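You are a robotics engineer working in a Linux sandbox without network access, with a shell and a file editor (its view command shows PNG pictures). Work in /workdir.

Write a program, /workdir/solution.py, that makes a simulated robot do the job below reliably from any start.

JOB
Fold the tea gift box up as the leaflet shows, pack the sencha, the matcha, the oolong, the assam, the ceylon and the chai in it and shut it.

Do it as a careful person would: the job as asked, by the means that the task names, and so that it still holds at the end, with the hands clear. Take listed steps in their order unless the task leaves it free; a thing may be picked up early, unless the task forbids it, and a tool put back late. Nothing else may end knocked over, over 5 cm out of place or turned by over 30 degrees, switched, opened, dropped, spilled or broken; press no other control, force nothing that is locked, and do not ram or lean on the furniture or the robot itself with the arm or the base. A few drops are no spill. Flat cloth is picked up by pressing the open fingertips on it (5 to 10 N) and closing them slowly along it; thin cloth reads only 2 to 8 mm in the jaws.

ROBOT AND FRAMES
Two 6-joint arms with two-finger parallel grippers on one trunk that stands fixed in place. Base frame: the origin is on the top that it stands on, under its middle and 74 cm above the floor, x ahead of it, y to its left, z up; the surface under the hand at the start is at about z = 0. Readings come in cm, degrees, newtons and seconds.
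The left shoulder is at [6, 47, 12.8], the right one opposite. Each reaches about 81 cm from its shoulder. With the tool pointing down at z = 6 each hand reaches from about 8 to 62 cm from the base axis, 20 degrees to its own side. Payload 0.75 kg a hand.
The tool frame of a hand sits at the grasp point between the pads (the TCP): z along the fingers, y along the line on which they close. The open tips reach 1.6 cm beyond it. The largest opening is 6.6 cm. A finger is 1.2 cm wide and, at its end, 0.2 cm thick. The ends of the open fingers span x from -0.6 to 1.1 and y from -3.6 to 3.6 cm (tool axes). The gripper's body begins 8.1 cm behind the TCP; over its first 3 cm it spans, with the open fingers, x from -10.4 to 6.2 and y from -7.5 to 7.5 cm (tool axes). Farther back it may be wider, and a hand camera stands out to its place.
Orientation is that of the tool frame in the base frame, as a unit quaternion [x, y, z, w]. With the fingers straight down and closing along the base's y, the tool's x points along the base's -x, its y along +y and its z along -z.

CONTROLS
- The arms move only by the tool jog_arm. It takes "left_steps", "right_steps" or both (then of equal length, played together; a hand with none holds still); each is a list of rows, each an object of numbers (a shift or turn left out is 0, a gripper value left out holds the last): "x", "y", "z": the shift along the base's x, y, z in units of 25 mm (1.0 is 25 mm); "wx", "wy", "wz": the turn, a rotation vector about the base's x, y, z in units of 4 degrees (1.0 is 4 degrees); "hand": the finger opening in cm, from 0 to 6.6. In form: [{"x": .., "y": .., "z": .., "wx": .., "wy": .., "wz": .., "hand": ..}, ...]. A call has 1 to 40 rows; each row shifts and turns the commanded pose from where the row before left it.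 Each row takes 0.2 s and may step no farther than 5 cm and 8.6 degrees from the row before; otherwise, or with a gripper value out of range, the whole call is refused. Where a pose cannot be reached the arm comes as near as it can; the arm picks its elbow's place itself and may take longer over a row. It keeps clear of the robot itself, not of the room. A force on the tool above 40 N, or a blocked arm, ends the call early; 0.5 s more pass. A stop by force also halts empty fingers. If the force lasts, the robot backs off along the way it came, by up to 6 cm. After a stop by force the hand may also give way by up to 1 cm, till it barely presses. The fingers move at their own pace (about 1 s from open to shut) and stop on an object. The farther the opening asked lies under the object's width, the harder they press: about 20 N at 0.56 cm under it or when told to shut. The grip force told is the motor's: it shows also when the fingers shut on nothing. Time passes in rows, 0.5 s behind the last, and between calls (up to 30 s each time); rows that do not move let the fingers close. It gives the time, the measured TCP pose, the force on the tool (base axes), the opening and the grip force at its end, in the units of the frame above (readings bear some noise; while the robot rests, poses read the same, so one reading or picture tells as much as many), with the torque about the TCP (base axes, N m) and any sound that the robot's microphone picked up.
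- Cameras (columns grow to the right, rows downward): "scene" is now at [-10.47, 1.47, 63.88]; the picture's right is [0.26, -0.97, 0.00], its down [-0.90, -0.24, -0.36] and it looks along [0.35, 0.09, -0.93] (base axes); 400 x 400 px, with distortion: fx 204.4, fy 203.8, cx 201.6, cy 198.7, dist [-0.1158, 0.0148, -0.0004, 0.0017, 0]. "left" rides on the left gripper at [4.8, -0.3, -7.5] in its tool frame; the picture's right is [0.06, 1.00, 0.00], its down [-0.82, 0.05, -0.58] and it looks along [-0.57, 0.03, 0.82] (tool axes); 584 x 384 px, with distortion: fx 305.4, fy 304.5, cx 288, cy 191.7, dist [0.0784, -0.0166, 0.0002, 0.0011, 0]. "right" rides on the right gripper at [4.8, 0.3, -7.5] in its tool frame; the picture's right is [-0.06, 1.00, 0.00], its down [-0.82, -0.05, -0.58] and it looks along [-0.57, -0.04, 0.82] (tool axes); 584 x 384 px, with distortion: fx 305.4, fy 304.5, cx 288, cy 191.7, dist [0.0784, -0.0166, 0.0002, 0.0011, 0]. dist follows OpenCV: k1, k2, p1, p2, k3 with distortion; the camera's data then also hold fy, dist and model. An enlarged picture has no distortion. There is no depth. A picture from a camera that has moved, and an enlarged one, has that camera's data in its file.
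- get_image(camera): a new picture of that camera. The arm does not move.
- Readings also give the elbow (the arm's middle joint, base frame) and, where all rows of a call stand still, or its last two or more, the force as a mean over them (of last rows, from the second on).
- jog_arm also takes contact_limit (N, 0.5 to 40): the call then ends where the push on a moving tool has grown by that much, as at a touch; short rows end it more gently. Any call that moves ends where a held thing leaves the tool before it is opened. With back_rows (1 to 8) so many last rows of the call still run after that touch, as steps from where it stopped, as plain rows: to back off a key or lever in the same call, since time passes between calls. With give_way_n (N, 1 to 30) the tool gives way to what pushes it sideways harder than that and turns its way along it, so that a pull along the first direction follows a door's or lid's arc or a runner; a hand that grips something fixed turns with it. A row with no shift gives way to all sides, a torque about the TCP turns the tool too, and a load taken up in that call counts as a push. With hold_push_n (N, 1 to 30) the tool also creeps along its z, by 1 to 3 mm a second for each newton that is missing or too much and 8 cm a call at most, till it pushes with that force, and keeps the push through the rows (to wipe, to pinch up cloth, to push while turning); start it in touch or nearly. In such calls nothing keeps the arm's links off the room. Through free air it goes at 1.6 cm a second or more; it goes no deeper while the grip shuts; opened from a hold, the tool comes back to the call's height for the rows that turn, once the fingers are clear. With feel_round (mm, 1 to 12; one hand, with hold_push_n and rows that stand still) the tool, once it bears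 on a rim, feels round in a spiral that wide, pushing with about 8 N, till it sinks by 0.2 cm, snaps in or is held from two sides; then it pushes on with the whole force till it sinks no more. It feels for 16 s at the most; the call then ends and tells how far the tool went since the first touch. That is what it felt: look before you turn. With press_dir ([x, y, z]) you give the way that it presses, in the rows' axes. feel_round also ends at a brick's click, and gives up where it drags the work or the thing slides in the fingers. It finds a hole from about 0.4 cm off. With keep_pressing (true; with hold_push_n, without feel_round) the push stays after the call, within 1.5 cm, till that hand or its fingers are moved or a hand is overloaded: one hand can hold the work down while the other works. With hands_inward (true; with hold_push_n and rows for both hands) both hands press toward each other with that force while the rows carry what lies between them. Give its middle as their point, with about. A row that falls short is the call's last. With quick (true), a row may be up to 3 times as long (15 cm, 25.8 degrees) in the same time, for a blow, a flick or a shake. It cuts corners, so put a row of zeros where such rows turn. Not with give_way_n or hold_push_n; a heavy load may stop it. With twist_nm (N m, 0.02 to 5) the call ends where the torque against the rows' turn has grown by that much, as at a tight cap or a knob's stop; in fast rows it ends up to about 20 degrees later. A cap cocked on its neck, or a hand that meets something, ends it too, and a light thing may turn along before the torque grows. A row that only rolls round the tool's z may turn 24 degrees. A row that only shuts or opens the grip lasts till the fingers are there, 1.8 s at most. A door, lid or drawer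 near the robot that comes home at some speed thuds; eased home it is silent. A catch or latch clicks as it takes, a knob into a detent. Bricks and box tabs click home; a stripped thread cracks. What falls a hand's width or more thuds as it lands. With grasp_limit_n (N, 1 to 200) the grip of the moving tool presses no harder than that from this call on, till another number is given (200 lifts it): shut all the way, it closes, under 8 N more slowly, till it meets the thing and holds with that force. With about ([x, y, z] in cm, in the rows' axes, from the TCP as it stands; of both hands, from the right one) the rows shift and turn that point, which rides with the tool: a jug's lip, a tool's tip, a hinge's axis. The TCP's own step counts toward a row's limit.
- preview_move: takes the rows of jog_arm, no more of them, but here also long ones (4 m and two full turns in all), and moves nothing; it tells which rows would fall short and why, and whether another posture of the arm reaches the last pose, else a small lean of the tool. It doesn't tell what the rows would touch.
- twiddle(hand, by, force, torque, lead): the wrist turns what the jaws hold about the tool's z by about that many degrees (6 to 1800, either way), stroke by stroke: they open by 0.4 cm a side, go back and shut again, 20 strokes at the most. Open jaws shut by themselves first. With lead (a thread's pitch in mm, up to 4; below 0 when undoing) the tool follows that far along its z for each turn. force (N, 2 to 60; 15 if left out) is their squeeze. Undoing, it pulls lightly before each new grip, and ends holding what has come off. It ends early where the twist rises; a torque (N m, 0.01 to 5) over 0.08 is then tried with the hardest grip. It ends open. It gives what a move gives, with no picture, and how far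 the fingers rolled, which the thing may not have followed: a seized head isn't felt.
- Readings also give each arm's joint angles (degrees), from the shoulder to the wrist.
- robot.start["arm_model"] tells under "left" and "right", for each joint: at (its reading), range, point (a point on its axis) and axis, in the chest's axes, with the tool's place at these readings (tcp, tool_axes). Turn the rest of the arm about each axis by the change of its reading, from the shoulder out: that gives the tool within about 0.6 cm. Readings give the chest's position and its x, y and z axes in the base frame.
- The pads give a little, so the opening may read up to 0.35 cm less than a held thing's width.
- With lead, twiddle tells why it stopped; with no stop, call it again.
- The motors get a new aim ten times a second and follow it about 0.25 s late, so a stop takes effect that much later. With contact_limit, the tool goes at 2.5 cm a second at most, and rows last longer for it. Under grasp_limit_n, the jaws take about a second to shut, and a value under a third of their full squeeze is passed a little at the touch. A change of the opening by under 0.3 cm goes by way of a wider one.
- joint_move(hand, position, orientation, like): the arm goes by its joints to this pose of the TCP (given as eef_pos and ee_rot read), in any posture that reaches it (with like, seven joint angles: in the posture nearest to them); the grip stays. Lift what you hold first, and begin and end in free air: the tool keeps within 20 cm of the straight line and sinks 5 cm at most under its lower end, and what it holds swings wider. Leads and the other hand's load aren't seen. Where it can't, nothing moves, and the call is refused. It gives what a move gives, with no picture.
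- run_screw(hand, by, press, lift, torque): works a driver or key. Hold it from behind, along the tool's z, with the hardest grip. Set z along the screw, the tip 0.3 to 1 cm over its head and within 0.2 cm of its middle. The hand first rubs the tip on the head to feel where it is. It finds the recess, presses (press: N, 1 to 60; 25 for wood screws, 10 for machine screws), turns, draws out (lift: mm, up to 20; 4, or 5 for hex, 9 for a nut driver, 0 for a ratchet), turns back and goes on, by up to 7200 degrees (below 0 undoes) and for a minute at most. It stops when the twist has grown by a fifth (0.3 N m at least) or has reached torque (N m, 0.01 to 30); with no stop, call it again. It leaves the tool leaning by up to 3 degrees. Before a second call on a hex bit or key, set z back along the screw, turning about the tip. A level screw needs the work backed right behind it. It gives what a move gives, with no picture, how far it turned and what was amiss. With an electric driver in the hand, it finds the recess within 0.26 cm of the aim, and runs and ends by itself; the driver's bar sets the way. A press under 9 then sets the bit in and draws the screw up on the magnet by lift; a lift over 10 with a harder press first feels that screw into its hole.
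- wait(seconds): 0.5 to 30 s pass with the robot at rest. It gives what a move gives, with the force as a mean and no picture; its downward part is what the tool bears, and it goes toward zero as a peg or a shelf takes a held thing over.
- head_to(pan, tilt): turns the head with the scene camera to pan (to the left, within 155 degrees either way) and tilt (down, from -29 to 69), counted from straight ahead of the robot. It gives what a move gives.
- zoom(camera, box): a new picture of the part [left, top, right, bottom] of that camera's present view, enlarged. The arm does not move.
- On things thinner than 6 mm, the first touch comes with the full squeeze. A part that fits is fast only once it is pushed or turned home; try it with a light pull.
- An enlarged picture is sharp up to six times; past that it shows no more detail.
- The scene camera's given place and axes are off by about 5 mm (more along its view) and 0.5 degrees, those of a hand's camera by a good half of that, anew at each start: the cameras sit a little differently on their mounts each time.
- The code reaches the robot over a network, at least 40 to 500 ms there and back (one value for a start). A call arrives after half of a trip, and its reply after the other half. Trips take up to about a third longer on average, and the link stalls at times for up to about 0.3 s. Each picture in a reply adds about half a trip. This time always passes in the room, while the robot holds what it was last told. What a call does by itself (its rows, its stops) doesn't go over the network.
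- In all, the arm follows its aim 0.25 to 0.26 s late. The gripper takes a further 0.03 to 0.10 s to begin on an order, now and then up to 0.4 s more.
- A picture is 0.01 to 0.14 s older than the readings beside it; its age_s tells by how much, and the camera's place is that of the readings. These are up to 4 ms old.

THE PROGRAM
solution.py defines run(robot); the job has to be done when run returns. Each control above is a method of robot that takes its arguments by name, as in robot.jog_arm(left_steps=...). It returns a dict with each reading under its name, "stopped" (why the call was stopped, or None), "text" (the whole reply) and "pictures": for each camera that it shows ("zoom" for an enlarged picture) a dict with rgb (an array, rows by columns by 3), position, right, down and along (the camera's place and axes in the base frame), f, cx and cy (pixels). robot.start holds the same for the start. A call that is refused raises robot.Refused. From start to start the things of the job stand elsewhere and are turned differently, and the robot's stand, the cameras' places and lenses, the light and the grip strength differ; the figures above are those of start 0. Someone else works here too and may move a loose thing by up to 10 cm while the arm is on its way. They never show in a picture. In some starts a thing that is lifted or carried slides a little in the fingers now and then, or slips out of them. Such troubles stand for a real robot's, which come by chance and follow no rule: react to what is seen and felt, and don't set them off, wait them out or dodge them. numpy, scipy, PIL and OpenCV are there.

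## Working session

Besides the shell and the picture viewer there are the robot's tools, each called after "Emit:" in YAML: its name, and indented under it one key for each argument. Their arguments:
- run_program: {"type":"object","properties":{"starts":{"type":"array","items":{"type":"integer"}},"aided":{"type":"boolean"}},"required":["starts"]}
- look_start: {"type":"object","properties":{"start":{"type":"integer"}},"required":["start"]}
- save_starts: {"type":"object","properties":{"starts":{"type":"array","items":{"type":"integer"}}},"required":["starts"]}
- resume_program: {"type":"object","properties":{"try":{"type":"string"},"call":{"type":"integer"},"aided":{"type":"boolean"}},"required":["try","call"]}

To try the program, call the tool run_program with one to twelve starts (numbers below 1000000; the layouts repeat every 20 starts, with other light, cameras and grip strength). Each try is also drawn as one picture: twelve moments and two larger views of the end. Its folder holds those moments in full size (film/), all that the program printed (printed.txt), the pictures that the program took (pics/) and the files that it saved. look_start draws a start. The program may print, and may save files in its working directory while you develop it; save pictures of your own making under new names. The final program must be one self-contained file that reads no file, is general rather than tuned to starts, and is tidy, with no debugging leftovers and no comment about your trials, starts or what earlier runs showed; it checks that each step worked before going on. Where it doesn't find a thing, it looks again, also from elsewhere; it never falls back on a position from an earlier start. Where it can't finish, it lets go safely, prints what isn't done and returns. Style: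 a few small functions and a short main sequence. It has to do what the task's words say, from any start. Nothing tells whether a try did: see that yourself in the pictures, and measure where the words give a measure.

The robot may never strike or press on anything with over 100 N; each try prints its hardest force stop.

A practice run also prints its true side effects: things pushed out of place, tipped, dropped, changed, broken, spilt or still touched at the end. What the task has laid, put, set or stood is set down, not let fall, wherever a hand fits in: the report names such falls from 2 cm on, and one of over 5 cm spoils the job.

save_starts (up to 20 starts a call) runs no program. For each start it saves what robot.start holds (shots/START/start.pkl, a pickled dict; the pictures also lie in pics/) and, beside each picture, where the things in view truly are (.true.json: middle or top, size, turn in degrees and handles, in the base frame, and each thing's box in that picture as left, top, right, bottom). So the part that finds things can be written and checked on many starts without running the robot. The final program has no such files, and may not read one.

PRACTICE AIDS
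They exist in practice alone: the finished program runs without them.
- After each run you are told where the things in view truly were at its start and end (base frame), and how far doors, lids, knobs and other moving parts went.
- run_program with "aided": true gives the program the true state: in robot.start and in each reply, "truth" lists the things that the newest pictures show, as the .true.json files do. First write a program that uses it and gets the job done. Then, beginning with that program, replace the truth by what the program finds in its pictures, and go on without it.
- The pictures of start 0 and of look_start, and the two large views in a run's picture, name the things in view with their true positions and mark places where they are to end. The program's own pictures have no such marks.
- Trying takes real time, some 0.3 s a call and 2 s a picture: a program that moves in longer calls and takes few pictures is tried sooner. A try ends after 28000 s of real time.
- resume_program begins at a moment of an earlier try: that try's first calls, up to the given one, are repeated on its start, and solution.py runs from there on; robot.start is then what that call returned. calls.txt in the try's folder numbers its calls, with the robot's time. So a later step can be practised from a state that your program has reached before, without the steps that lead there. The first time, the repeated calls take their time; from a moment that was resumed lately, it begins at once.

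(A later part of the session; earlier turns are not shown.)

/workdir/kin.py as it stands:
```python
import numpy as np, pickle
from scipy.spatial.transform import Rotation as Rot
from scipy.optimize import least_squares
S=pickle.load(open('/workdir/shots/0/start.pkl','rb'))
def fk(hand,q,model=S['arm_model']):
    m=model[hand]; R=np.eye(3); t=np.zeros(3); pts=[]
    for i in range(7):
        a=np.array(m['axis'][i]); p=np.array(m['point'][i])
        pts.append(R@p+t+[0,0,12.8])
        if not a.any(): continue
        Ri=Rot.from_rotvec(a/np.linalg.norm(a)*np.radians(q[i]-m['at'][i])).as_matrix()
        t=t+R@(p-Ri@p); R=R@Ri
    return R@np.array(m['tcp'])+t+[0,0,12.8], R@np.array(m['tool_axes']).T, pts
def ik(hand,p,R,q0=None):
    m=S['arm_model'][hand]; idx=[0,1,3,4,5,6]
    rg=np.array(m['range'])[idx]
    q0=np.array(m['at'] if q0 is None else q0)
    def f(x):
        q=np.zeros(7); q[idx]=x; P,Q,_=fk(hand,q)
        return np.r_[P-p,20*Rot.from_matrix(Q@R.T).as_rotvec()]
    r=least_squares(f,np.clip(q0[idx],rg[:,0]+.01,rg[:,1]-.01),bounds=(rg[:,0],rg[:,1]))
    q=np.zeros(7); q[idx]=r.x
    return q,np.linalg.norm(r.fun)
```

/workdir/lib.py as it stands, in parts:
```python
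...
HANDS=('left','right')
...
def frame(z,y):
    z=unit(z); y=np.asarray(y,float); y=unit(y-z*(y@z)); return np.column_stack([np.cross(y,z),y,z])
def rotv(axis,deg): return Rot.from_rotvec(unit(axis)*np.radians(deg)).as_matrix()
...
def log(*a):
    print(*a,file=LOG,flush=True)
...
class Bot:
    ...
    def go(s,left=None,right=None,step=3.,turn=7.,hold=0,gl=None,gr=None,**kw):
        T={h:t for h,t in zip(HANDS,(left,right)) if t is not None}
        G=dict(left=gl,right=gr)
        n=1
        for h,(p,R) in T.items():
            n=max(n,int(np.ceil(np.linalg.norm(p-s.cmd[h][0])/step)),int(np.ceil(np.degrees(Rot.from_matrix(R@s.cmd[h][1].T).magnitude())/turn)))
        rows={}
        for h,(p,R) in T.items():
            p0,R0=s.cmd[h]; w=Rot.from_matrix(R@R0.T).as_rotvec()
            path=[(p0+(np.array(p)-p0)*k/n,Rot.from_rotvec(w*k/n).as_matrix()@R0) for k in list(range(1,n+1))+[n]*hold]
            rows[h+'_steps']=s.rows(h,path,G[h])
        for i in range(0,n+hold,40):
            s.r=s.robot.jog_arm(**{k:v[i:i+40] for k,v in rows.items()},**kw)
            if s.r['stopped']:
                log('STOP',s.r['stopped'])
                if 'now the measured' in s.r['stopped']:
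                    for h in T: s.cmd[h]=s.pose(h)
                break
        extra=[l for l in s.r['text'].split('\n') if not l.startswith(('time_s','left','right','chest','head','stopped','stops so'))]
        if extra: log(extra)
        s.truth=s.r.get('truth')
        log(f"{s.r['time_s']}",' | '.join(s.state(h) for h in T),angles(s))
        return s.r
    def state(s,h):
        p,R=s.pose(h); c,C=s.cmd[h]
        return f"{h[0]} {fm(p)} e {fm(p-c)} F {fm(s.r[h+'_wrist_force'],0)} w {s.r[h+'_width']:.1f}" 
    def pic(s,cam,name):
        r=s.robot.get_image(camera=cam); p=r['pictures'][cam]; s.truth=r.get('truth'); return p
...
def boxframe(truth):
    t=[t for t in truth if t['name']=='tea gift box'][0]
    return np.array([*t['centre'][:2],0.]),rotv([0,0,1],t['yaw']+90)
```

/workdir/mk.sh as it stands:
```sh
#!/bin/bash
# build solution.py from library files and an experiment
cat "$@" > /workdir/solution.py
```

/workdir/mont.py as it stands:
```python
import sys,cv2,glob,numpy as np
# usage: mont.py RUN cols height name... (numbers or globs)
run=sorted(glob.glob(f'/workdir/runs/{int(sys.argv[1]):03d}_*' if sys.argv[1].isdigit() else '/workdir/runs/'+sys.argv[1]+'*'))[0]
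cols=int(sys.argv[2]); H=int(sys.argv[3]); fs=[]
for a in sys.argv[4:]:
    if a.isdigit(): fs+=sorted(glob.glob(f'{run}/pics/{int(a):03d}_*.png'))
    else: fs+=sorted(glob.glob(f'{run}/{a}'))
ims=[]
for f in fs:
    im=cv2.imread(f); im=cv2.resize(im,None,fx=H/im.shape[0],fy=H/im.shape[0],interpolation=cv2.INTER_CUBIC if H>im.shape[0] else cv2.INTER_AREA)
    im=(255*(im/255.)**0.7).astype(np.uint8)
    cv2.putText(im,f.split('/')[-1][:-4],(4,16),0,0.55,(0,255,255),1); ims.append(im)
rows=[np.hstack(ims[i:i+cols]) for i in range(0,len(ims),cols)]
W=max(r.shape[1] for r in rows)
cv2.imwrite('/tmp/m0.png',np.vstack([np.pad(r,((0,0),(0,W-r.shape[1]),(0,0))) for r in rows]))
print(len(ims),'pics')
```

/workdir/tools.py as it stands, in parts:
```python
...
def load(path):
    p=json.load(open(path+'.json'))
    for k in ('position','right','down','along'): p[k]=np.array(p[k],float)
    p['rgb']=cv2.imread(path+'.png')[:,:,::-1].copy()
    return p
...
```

```bash
cd /workdir; d=$(ls -d runs/* | tail -1); echo $d; cut -c1-260 $d/log.txt
```

```text
runs/007_start1
22.7 l 16.35,20.55,3.65 e -0.08,0.21,-0.41 F -0,2,6 w 6.5 box=16.7,9.0,0.2,3.0,0.0
24.0 l 16.34,20.41,3.61 e -0.10,0.38,-0.56 F -2,3,5 w 6.5 box=16.7,9.0,0.2,3.0,0.0
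25.4 l 16.30,20.46,3.60 e -0.14,0.47,-0.87 F 2,-2,-3 w 6.6 box=16.7,9.0,0.2,3.0,0.0
26.9 l 16.19,20.58,3.68 e -0.26,0.66,-1.17 F 2,1,-3 w 6.6 box=16.7,9.0,0.2,3.0,0.0
28.4 l 16.24,20.41,4.42 e -0.22,0.71,-1.15 F 0,1,-4 w 6.6 box=16.7,9.0,0.2,3.0,0.0
30.2 l 16.23,19.75,5.35 e -0.26,0.66,-1.19 F 1,1,-3 w 6.6 box=16.7,9.0,0.2,3.0,0.0
32.0 l 16.28,18.88,6.02 e -0.25,0.56,-1.29 F 1,1,-4 w 6.6 box=16.7,9.0,0.2,3.0,0.0
33.7 l 16.42,18.06,6.76 e -0.16,0.61,-1.08 F -0,2,-1 w 6.6 box=16.7,9.0,0.2,3.0,0.0
35.7 l 16.40,16.78,7.18 e -0.24,0.52,-0.93 F -2,5,-0 w 6.6 box=16.7,9.0,0.2,3.0,0.0
39.2 l 16.37,20.28,7.42 e -0.06,0.03,-0.69 F 3,-4,-1 w 6.6 box=16.7,9.0,0.2,3.0,0.0
box=16.7,9.0,0.2,3.0,0.0
```

```bash
cd /workdir && python3 - <<'EOF'
s=open('lib.py').read()
s=s.replace("""        s.truth=s.r.get('truth')
        log(f""","""        s.truth=s.r.get('truth'); s.rec()
        log(f""")
s=s.replace("""    def state(s,h):""","""    def rec(s,pic=None):
        if not hasattr(s,'data'): s.data=[{k:v for k,v in s.robot.start.items() if k!='pictures'}]
        s.data.append(dict(r={k:v for k,v in s.r.items() if k not in('pictures','text')},cmd=dict(s.cmd),pic=pic))
    def dump(s): pickle.dump(s.data,open('data.pkl','wb'))
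    def state(s,h):""")
open('lib.py','w').write(s)
EOF
cat > e4.py <<'EOF'
def run(robot):
    b=Bot(robot); rng=np.random.default_rng(0)
    c,B=boxframe(robot.start['truth'])
    W=lambda *p: c+B@np.array(p,float)
    def P(s,x,y,z,tilt,yaw,pitch=0):
        R=B@rotv([1,0,0],-s*tilt)@rotv([0,1,0],pitch)@rotv([0,0,1],s*yaw)@frame([0,0,-1],[0,1,0])
        return W(x,s*y,z),R
    L=[(0,12,12,10,0,0),(0,10,6,20,0,0),(0,12,7,40,0,0),(-4,12,7,30,-60,0),(0,9,9,30,-90,0),(8,10,8,10,-30,0),(-4,10,10,0,0,-20),(8,9,12,15,40,0),(0,10,6,20,0,0)]
    for k,a in enumerate(L):
        l=P(1,*a); a=list(a); a[4]=-a[4] if k in(3,4) else a[4]; a[3]+=10
        r=P(-1,*a)
        b.go(left=l,right=r,step=4.5,turn=8,hold=1)
        for h in HANDS: b.rec(b.pic(h,''))
        if k in (1,4):
            for j in range(8):
                T={h:(p+rng.normal(0,.6,3),Rot.from_rotvec(rng.normal(0,.03,3)).as_matrix()@R) for h,(p,R) in zip(HANDS,(l,r))}
                b.go(**T,step=.7 if j%2 else 3)
    for w in (4.5,3,1.5):
        b.go(left=l,right=r,gl=w,gr=w,hold=2)
        for h in HANDS: b.rec(b.pic(h,''))
    b.dump()
EOF
./mk.sh lib.py e4.py
```

```text
(no output)
```

Emit:
run_program:
  starts: [10,26]
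  aided: true

```text
start 10: the program ran to its end; ended at 48 s after 52 calls; force stops 0; side effects: none; picture: runs/008_start10/film.png
truly, at the start (base frame, cm): tea gift box middle [16.5, 8.0, 0.2], turned -90.0 degrees; sencha middle [5.9, 25.7, 1.0], turned -73.0 degrees; tea gift box inside top [16.7, 8.0, 0.3], turned -90.0 degrees; matcha middle [2.5, -12.1, 1.0], turned -83.0 degrees; oolong middle [15.5, 25.8, 1.0], turned -90.0 degrees; assam middle [12.7, -16.4, 1.0], turned -68.0 degrees; ceylon middle [23.2, 29.3, 1.0], turned -72.0 degrees; chai middle [19.8, -10.7, 1.0], turned -57.0 degrees; orange t-shirt middle [41.0, 52.3, 2.2], its own corners (two of the hem, then the upper outer ends) [[38.7, 57.3, 0.3], [41.6, 51.9, 0.2], [34.8, 49.1, 0.1], [52.5, 56.7, 0.2]], the middle of its top edge [44.5, 47.8, 0.2], 22% lying open; tea gift box left lid wing middle [34.1, 17.4, 0.2], turned to 0.0 degrees (shut 90.0, open 0.0); tea gift box left back ear middle [25.4, 18.4, 0.2], turned to 0.0 degrees (shut 90.0, open 0.0); teal shorts middle [16.4, 70.5, 1.8], its own corners (two of the hem, then the upper outer ends) [[10.8, 71.4, 0.1], [20.5, 72.1, 0.1], [27.8, 71.3, 0.2], [20.8, 67.9, 0.1]], the middle of its top edge [28.2, 65.2, 0.6], 41% lying open; tea gift box left side middle [16.5, 18.4, 0.2], turned to -0.0 degrees (shut 90.0, open 0.0)
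truly, at the end (base frame, cm): tea gift box middle [16.5, 8.0, 0.2], turned -90.0 degrees; sencha middle [5.9, 25.7, 1.0], turned -73.0 degrees; tea gift box inside top [16.7, 8.0, 0.3], turned -90.0 degrees; matcha middle [2.5, -12.1, 1.0], turned -83.0 degrees; oolong middle [15.5, 25.8, 1.0], turned -90.0 degrees; assam middle [12.7, -16.4, 1.0], turned -68.0 degrees; chai middle [19.8, -10.7, 1.0], turned -57.0 degrees; tea gift box right side middle [16.5, -2.4, 0.2], turned to -0.0 degrees (shut 90.0, open 0.0); tea gift box left side middle [16.5, 18.4, 0.2], turned to -0.0 degrees (shut 90.0, open 0.0); tea gift box right back ear middle [25.4, -2.4, 0.2], turned to 0.0 degrees (shut 90.0, open 0.0); tea gift box right front ear middle [7.4, -2.4, 0.2], turned to -0.0 degrees (shut 90.0, open 0.0); tea gift box left front ear middle [7.4, 18.4, 0.2], turned to -0.0 degrees (shut 90.0, open 0.0); tea gift box left back ear middle [25.4, 18.4, 0.2], turned to 0.0 degrees (shut 90.0, open 0.0); tea gift box front wall middle [7.6, 8.0, 0.2], turned to -0.0 degrees (shut 90.0, open 0.0); tea gift box back wall middle [25.5, 8.0, 0.2], turned to 0.0 degrees (shut 90.0, open 0.0); tea gift box wall top middle [5.0, 8.0, 0.2], turned to 0.0 degrees (shut 90.0, open 0.0)
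truly, parts that move: tea gift box left lid wing turns from 90 (shut) to 0 (open) degrees: 0 at the start, 0 to 0 on the way, 0 at the end; tea gift box left back ear turns from 90 (shut) to 0 (open) degrees: 0 at the start, 0 to 0 on the way, 0 at the end; tea gift box left side turns from 90 (shut) to 0 (open) degrees: -0 at the start, -0 to -0 on the way, -0 at the end; tea gift box right side turns from 90 (shut) to 0 (open) degrees: -0 at the start, -0 to -0 on the way, -0 at the end; tea gift box right back ear turns from 90 (shut) to 0 (open) degrees: 0 at the start, 0 to 0 on the way, 0 at the end; tea gift box right front ear turns from 90 (shut) to 0 (open) degrees: -0 at the start, -0 to -0 on the way, -0 at the end; tea gift box left front ear turns from 90 (shut) to 0 (open) degrees: -0 at the start, -0 to -0 on the way, -0 at the end; tea gift box front wall turns from 90 (shut) to 0 (open) degrees: -0 at the start, -0 to -0 on the way, -0 at the end

start 26: the program ran to its end; ended at 43 s after 52 calls; force stops 0; side effects: none; picture: runs/008_start26/film.png
truly, at the start (base frame, cm): tea gift box middle [16.9, 10.7, 0.2], turned -95.0 degrees; sencha middle [3.0, 26.8, 1.0], turned -63.0 degrees; tea gift box inside top [17.1, 10.7, 0.3], turned -95.0 degrees; matcha middle [3.5, -14.9, 1.0], turned -103.0 degrees; oolong middle [11.7, 28.1, 1.0], turned -81.0 degrees; assam middle [12.5, -12.1, 1.0], turned -74.0 degrees; ceylon middle [19.5, 28.7, 1.0], turned -100.0 degrees; chai middle [23.7, -11.3, 1.0], turned -108.0 degrees; tea gift box right back ear middle [24.8, -0.4, 0.2], turned to 0.0 degrees (shut 90.0, open 0.0); tea gift box right lid wing middle [33.6, -0.2, 0.2], turned to 0.0 degrees (shut 90.0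, open 0.0); tea gift box back wall middle [25.8, 9.9, 0.2], turned to 0.0 degrees (shut 90.0, open 0.0); tea gift box lid middle [34.2, 9.2, 0.2], turned to 0.0 degrees (shut 90.0, open 0.0); tea gift box right side middle [16.0, 0.3, 0.2], turned to -0.0 degrees (shut 90.0, open 0.0); tea gift box lid flap middle [42.1, 8.5, 0.2], turned to -0.1 degrees (shut 90.0, open 0.0); box leaflet middle [52.9, 7.5, 13.4], turned -95.0 degrees; tea gift box left lid wing middle [35.3, 18.5, 0.2], turned to 0.0 degrees (shut 90.0, open 0.0)
truly, at the end (base frame, cm): tea gift box middle [16.9, 10.7, 0.2], turned -95.0 degrees; sencha middle [3.0, 26.8, 1.0], turned -63.0 degrees; tea gift box inside top [17.1, 10.7, 0.3], turned -95.0 degrees; matcha middle [3.5, -14.9, 1.0], turned -103.0 degrees; oolong middle [11.7, 28.1, 1.0], turned -81.0 degrees; assam middle [12.5, -12.1, 1.0], turned -74.0 degrees; ceylon middle [19.5, 28.7, 1.0], turned -100.0 degrees; chai middle [23.7, -11.3, 1.0], turned -108.0 degrees; tea gift box right side middle [16.0, 0.3, 0.2], turned to -0.0 degrees (shut 90.0, open 0.0); tea gift box left side middle [17.8, 21.1, 0.2], turned to -0.0 degrees (shut 90.0, open 0.0); tea gift box right back ear middle [24.8, -0.4, 0.2], turned to 0.0 degrees (shut 90.0, open 0.0); tea gift box right front ear middle [6.8, 1.2, 0.2], turned to -0.0 degrees (shut 90.0, open 0.0); tea gift box left back ear middle [26.7, 20.3, 0.2], turned to 0.0 degrees (shut 90.0, open 0.0); tea gift box left front ear middle [8.7, 21.9, 0.2], turned to -0.0 degrees (shut 90.0, open 0.0); tea gift box front wall middle [8.0, 11.5, 0.2], turned to -0.0 degrees (shut 90.0, open 0.0); tea gift box back wall middle [25.8, 9.9, 0.2], turned to 0.0 degrees (shut 90.0, open 0.0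)
truly, parts that move: tea gift box right back ear turns from 90 (shut) to 0 (open) degrees: 0 at the start, 0 to 0 on the way, 0 at the end; tea gift box right lid wing turns from 90 (shut) to 0 (open) degrees: 0 at the start, 0 to 0 on the way, 0 at the end; tea gift box back wall turns from 90 (shut) to 0 (open) degrees: 0 at the start, 0 to 0 on the way, 0 at the end; tea gift box lid turns from 90 (shut) to 0 (open) degrees: 0 at the start, 0 to 0 on the way, 0 at the end; tea gift box right side turns from 90 (shut) to 0 (open) degrees: -0 at the start, -0 to -0 on the way, -0 at the end; tea gift box lid flap turns from 90 (shut) to 0 (open) degrees: -0.1 at the start, -0.1 to -0.1 on the way, -0.1 at the end; tea gift box left lid wing turns from 90 (shut) to 0 (open) degrees: 0 at the start, 0 to 0 on the way, 0 at the end; tea gift box left side turns from 90 (shut) to 0 (open) degrees: -0 at the start, -0 to -0 on the way, -0 at the end
```

```bash
cd /workdir; grep STOP runs/008*/log.txt; python3 mont.py 008_start10 6 200 'pics/*left.png' 'pics/*right.png'
```

```text
26 pics
```

View /tmp/m0.png

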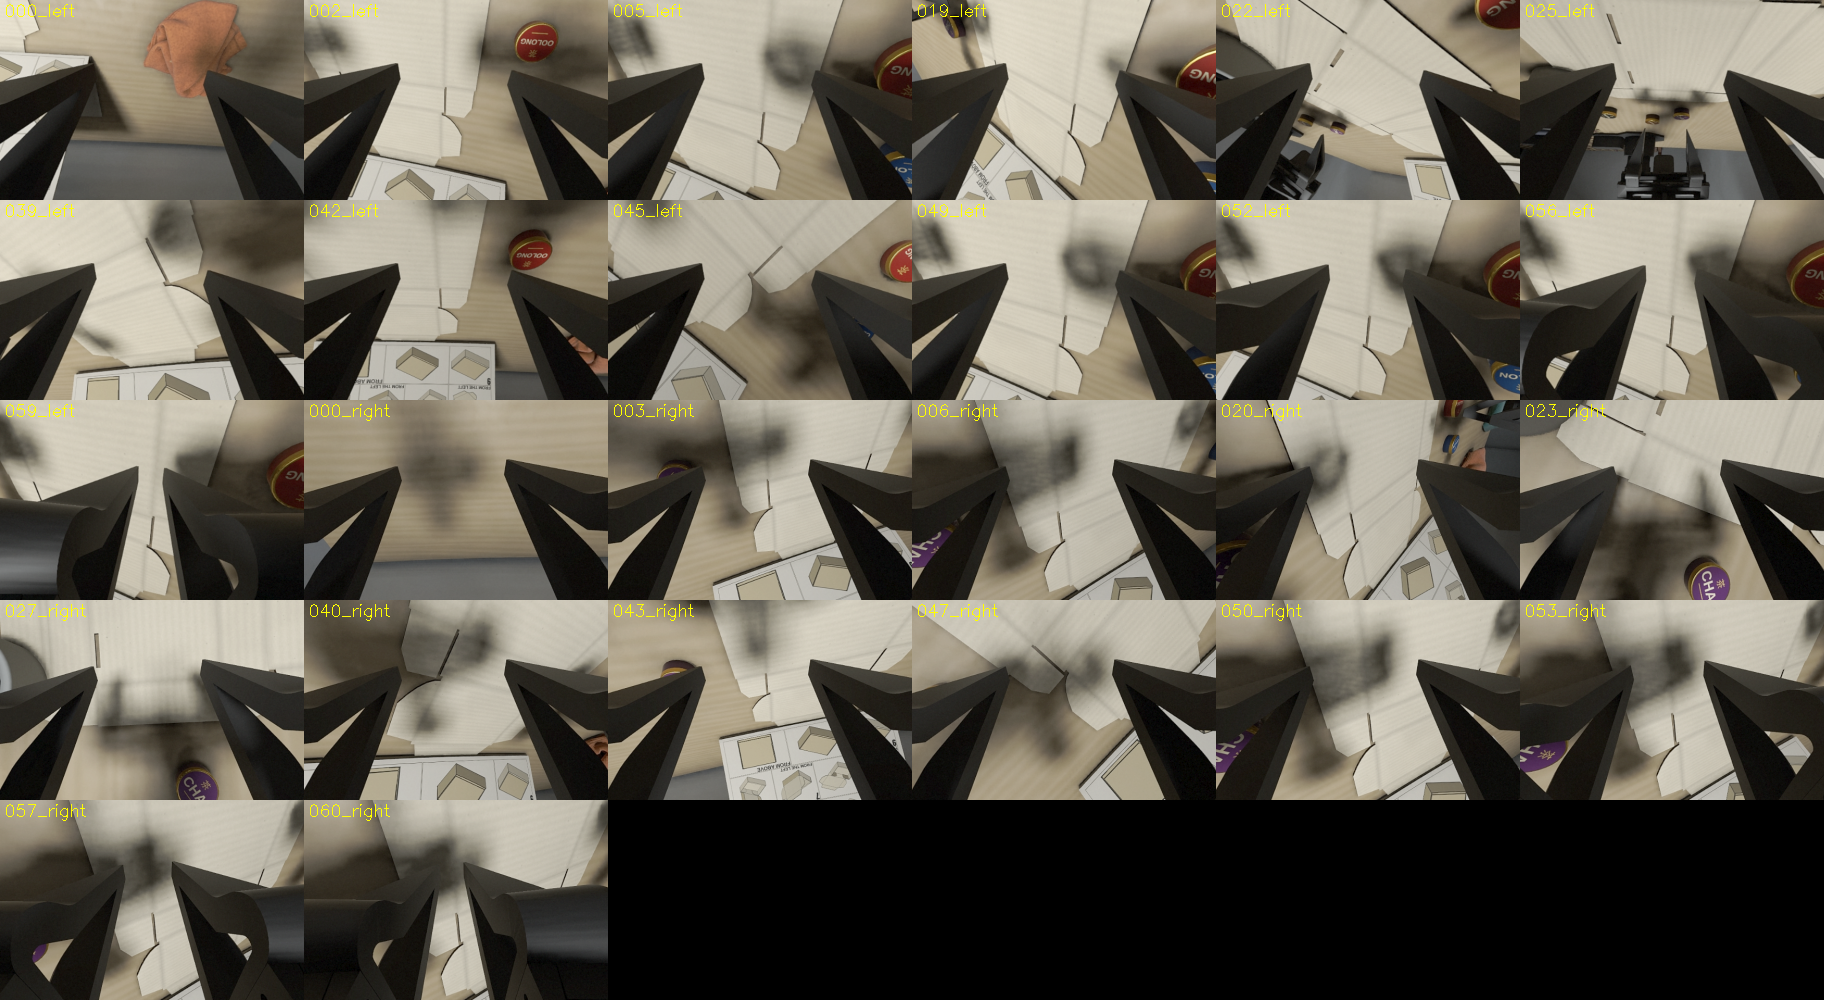

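```bash
cd /workdir && cat > an1.py <<'EOF'
import pickle,sys
import kin
from kin import *
np.set_printoptions(precision=2,suppress=True,linewidth=200)
idx=[0,1,3,4,5,6]
def jac(h,q):
    P,R,_=fk(h,q,kin.S['arm_model']); J=[]
    for i in idx:
        q2=np.array(q,float); q2[i]+=1e-3; P2,R2,_=fk(h,q2,kin.S['arm_model'])
        J.append(np.r_[(P2-P)/100,Rot.from_matrix(R2@R.T).as_rotvec()]/np.radians(1e-3))
    return np.array(J).T
for run in ('008_start10','008_start26'):
  D=pickle.load(open(f'runs/{run}/data.pkl','rb'))
  kin.S['arm_model'].update(D[0]['arm_model'])
  print(run,{h:(D[0]['arm_model'][h]['point'][1]) for h in ('left','right')})
  for h in ('left','right'):
    E=[];T=[];DQ=[];prev=None;FE=[]
    for d in D[1:]:
        if d['pic'] is not None: continue
        r=d['r']; q=np.array(r[h+'_joint angles'])
        P,R,_=fk(h,q); FE.append(P-r[h+'_eef_pos'])
        qm,_=ik(h,np.array(r[h+'_eef_pos']),Rot.from_quat(r[h+'_ee_rot']).as_matrix(),q)
        qc,res=ik(h,*d['cmd'][h],q)
        J=jac(h,q); tau=J.T@np.r_[r[h+'_wrist_force'],r[h+'_torque']]
        if prev is not None and res<1e-3: E.append((qc-qm)[idx]); T.append(tau); DQ.append((qm-prev)[idx])
        prev=qm
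    E,T,DQ=map(np.array,(E,T,DQ))
    print(h,'fk err',np.abs(FE).max(0))
    for j in range(6):
        k=np.polyfit(E[:,j],T[:,j],1); m=np.abs(DQ[:,j])>0.4
        pos=E[m&(DQ[:,j]>0),j]; neg=E[m&(DQ[:,j]<0),j]
        print(' j',j,'K Nm/deg %.2f off %.2f res %.2f'%(k[0],k[1],np.std(T[:,j]-np.polyval(k,E[:,j]))),' lag+ %.2f+-%.2f lag- %.2f+-%.2f'%(pos.mean(),pos.std(),neg.mean(),neg.std()))
EOF
python3 an1.py
```

```text
008_start10 {'left': [6.0, 47.0, 0.0], 'right': [6.0, -47.0, 0.0]}
left fk err [0.04 0.04 0.05]
 j 0 K Nm/deg -0.05 off -0.08 res 0.22  lag+ -0.08+-0.44 lag- -0.30+-0.51
 j 1 K Nm/deg -0.31 off 0.21 res 0.47  lag+ 0.77+-0.39 lag- 0.06+-0.31
 j 2 K Nm/deg -2.40 off -1.00 res 0.73  lag+ -0.09+-0.20 lag- -0.91+-0.27
 j 3 K Nm/deg 0.03 off -0.01 res 0.12  lag+ 1.12+-1.44 lag- 0.43+-1.23
 j 4 K Nm/deg 0.18 off -0.03 res 0.58  lag+ -0.09+-0.25 lag- -0.52+-0.38
 j 5 K Nm/deg 0.01 off 0.01 res 0.04  lag+ -0.83+-1.50 lag- -1.27+-1.72
right fk err [0.05 0.06 0.06]
 j 0 K Nm/deg -0.29 off -0.13 res 0.34  lag+ 0.02+-0.17 lag- -0.30+-0.27
 j 1 K Nm/deg -0.67 off -0.05 res 0.55  lag+ 0.29+-0.10 lag- -0.86+-0.29
 j 2 K Nm/deg -1.67 off 0.42 res 1.32  lag+ 0.39+-0.34 lag- -0.15+-0.48
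 j 3 K Nm/deg -0.01 off 0.02 res 0.07  lag+ 3.51+-1.55 lag- 2.79+-1.61
 j 4 K Nm/deg -0.11 off -0.09 res 0.76  lag+ -0.90+-1.05 lag- -0.94+-1.14
 j 5 K Nm/deg 0.00 off 0.01 res 0.05  lag+ -3.11+-1.51 lag- -3.33+-1.49
008_start26 {'left': [6.0, 47.0, 0.0], 'right': [6.0, -47.0, 0.0]}
left fk err [0.06 0.06 0.05]
 j 0 K Nm/deg 0.04 off -0.06 res 0.29  lag+ -0.06+-0.43 lag- -0.37+-0.43
 j 1 K Nm/deg -0.42 off 0.24 res 0.50  lag+ 0.64+-0.11 lag- -0.01+-0.43
 j 2 K Nm/deg -2.93 off -1.38 res 0.57  lag+ -0.06+-0.17 lag- -0.92+-0.18
 j 3 K Nm/deg 0.01 off 0.00 res 0.12  lag+ 0.77+-1.12 lag- 0.17+-0.91
 j 4 K Nm/deg 0.19 off -0.20 res 0.63  lag+ 0.04+-0.33 lag- -0.32+-0.55
 j 5 K Nm/deg 0.01 off 0.01 res 0.04  lag+ -0.43+-1.20 lag- -0.79+-1.37
right fk err [0.07 0.05 0.06]
 j 0 K Nm/deg 0.03 off -0.03 res 0.33  lag+ 0.52+-1.05 lag- 0.37+-1.29
 j 1 K Nm/deg -0.16 off 0.07 res 0.79  lag+ -0.19+-2.07 lag- -2.02+-1.78
 j 2 K Nm/deg -0.10 off 0.13 res 1.59  lag+ 1.74+-2.97 lag- 1.87+-2.78
 j 3 K Nm/deg 0.00 off 0.02 res 0.09  lag+ 2.41+-18.94 lag- -5.00+-7.48
 j 4 K Nm/deg 0.02 off -0.03 res 0.85  lag+ -3.43+-3.32 lag- -3.33+-3.50
 j 5 K Nm/deg -0.00 off 0.01 res 0.04  lag+ 7.42+-6.80 lag- -4.10+-18.77
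```

```bash
cd /workdir && cat > an2.py <<'EOF'
import pickle,sys
import kin
from kin import *
from an1j import jac,idx
np.set_printoptions(precision=2,suppress=True,linewidth=200)
for run,h in (('008_start10','left'),('008_start10','right')):
    D=pickle.load(open(f'runs/{run}/data.pkl','rb'))
    kin.S['arm_model'].update(D[0]['arm_model'])
    prev=np.array(D[0][h+'_joint angles'])
    for d in D[1:20]:
        if d['pic'] is not None: continue
        r=d['r']; q=np.array(r[h+'_joint angles'])
        P,R=np.array(r[h+'_eef_pos']),Rot.from_quat(r[h+'_ee_rot']).as_matrix()
        qc,res=ik(h,*d['cmd'][h],q)
        tau=jac(h,q).T@np.r_[r[h+'_wrist_force'],r[h+'_torque']]
        f=lambda v,n=1:' '.join(f'{x:5.{n}f}' for x in v)
        print(f((q-prev)[idx],0),'|',f((qc-q)[idx]),'|',f(tau),'|',f(P-d['cmd'][h][0],2),'|',f(np.degrees(Rot.from_matrix(R@d['cmd'][h][1].T).as_rotvec())),'q5 %.0f'%q[5])
        prev=q
    print()
EOF
sed -n '1,11p' an1.py > an1j.py; python3 an2.py
```

```text
   61    -2    36     4   -43    59 |  -1.0   0.7   0.3   1.0  -1.2  -1.6 |  -0.1  -0.5  -0.8   0.0   0.0   0.0 | -0.28  0.16  0.44 |   0.5  -0.6   0.2 q5 59
   -2     5    10     9   -24   -10 |  -0.7   1.2   0.1   1.9  -1.0  -2.2 |   0.3  -0.7  -0.8   0.1   0.0  -0.0 | -0.15  0.21  0.50 |   0.3  -0.6   0.1 q5 35
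    1     0     0    -2    -0     3 |  -0.5   0.6  -0.4   1.6  -0.6  -2.3 |  -0.2   0.3   0.1  -0.0  -0.1   0.0 | -0.14  0.41  0.01 |   0.8  -0.1   0.7 q5 35
    2    -0     2     1    -4    -0 |  -0.4   0.9   0.1   2.4  -0.9  -2.6 |  -0.2  -0.8  -0.8  -0.1  -0.1  -0.0 |  0.09  0.24  0.34 |   0.4  -0.7   0.4 q5 31
   -4     0    -0     3     0    -6 |  -0.6   1.1  -1.0   1.8  -0.1  -1.8 |   0.3   0.2   1.5   0.0   0.6   0.0 | -0.24  0.53 -0.02 |   0.5  -0.5  -0.0 q5 32
    5     0    -3   -10     5    16 |  -0.3   0.4  -0.9   1.1   0.0  -1.8 |  -0.0   0.5   1.4   0.0   0.4   0.0 | -0.12  0.55 -0.29 |   0.7  -0.2   0.7 q5 36
   -7    -1     2    11    -2   -18 |  -0.6   0.1  -0.0   2.3  -0.6  -2.1 |   0.0   0.2  -1.2   0.1  -0.6  -0.0 | -0.11  0.30 -0.12 |   1.2  -0.5  -0.2 q5 34
    4     0    -2    -2     2     5 |  -0.4   0.8  -0.8   1.4   0.2  -1.7 |  -0.1   0.3   1.3  -0.1   0.4   0.1 | -0.14  0.46 -0.05 |   0.3  -0.5   0.4 q5 36
   -0     0     0    -1    -2     2 |  -0.9  -0.3   0.3   1.4  -0.9  -2.0 |  -0.1  -0.3  -1.9   0.2  -0.8   0.0 | -0.32  0.07 -0.13 |   1.2   0.2  -0.0 q5 34
    4    -0     0    -7     2    11 |  -0.6   0.2   0.0   1.7  -0.3  -2.2 |  -0.1  -0.1  -1.3   0.1  -0.8   0.1 | -0.06  0.08  0.09 |   0.4  -0.6   0.4 q5 36
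  -14    -8    15    54   -11   -64 |  -1.1   0.5   0.0   2.9   0.4  -4.3 |  -0.2  -0.1  -2.0   0.2  -0.5  -0.1 | -0.31  0.06  0.02 |   0.8   0.3   0.4 q5 25
   14    -2    -2   -35     0   -15 |   0.2   0.3  -1.2  -0.7   0.3   0.1 |  -0.1   0.8   0.8  -0.0  -0.0   0.1 | -0.17  0.58 -0.44 |   0.4   0.6   0.7 q5 25

   74    11     6     6   -36    72 |  -0.4   0.1  -0.9   1.2   0.0  -1.6 |  -0.4   0.4   2.1  -0.1   1.3   0.1 | -0.10 -0.52 -0.56 |  -1.2  -0.2  -0.6 q5 49
   -0     5     8    10   -23   -10 |  -0.6   0.3  -0.0   3.1  -0.1  -3.4 |   0.2  -1.3  -1.4   0.0  -0.3  -0.0 | -0.11 -0.13  0.12 |  -0.5  -0.8  -0.6 q5 27
   -0     2    -2    -3     2     2 |  -0.5   0.3  -0.8   1.9  -0.2  -2.3 |   0.0   0.5   2.0  -0.0   0.9   0.0 | -0.27 -0.51 -0.29 |  -1.1  -0.3  -0.4 q5 29
    0    -0     2     5    -5    -5 |  -0.5  -1.0   0.4   3.5  -0.5  -3.7 |  -0.4   0.2  -1.9  -0.0  -1.0  -0.1 |  0.00 -0.23 -0.86 |  -2.0  -0.3  -0.5 q5 24
    0    -1     1     0     1     1 |  -0.3  -0.9   0.2   3.5   0.2  -3.6 |  -0.7   0.8  -1.3   0.0  -1.0   0.1 |  0.22 -0.14 -0.72 |  -1.4  -0.7  -0.7 q5 25
   -3     1    -4     6     6    -9 |  -0.4   0.3  -0.7   2.3   0.1  -2.5 |   0.4   0.0   1.5  -0.1   0.8  -0.0 | -0.08 -0.45 -0.21 |  -1.0  -0.6  -0.6 q5 31
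    5    -1     3   -12    -7    17 |  -0.0  -1.0   0.5   1.8  -1.1  -2.4 |  -0.3   0.3  -1.7   0.0  -0.9   0.0 |  0.08 -0.19 -0.74 |  -1.7   0.3  -0.8 q5 25
   -3     2    -6     2     9    -5 |  -0.4   0.5  -0.7   2.4  -0.3  -2.6 |   0.0   0.5   2.2  -0.0   1.1   0.0 | -0.08 -0.49 -0.19 |  -1.1  -0.6  -0.6 q5 34
    2     0     2    -2    -5     5 |  -0.1  -0.4   0.4   1.8  -0.7  -1.7 |  -0.3  -0.3  -1.1  -0.0  -0.5  -0.0 |  0.13 -0.08 -0.23 |  -0.9  -0.4  -0.3 q5 29
   -1     0     0     5     1    -8 |  -0.6  -0.0   0.1   2.7  -0.3  -3.0 |   0.3  -1.1  -1.3   0.1  -0.4  -0.1 | -0.09 -0.11 -0.09 |  -0.8  -0.6  -0.5 q5 30
   -4    -7    20    90   -14   -91 |  -0.5  -0.6   0.4   2.4   1.7  -3.1 |  -0.3   0.4  -1.6   0.1  -0.3  -0.1 |  0.04 -0.03 -0.55 |  -1.5  -0.1  -0.8 q5 15
    8    -2    -4   -73    -2   138 |   0.1  -0.8   0.1   7.4  -1.1  -7.6 |   0.0   1.4   1.3   0.0   0.3   0.1 |  0.20 -0.55 -0.94 |  -2.6   0.1  -0.6 q5 13
```

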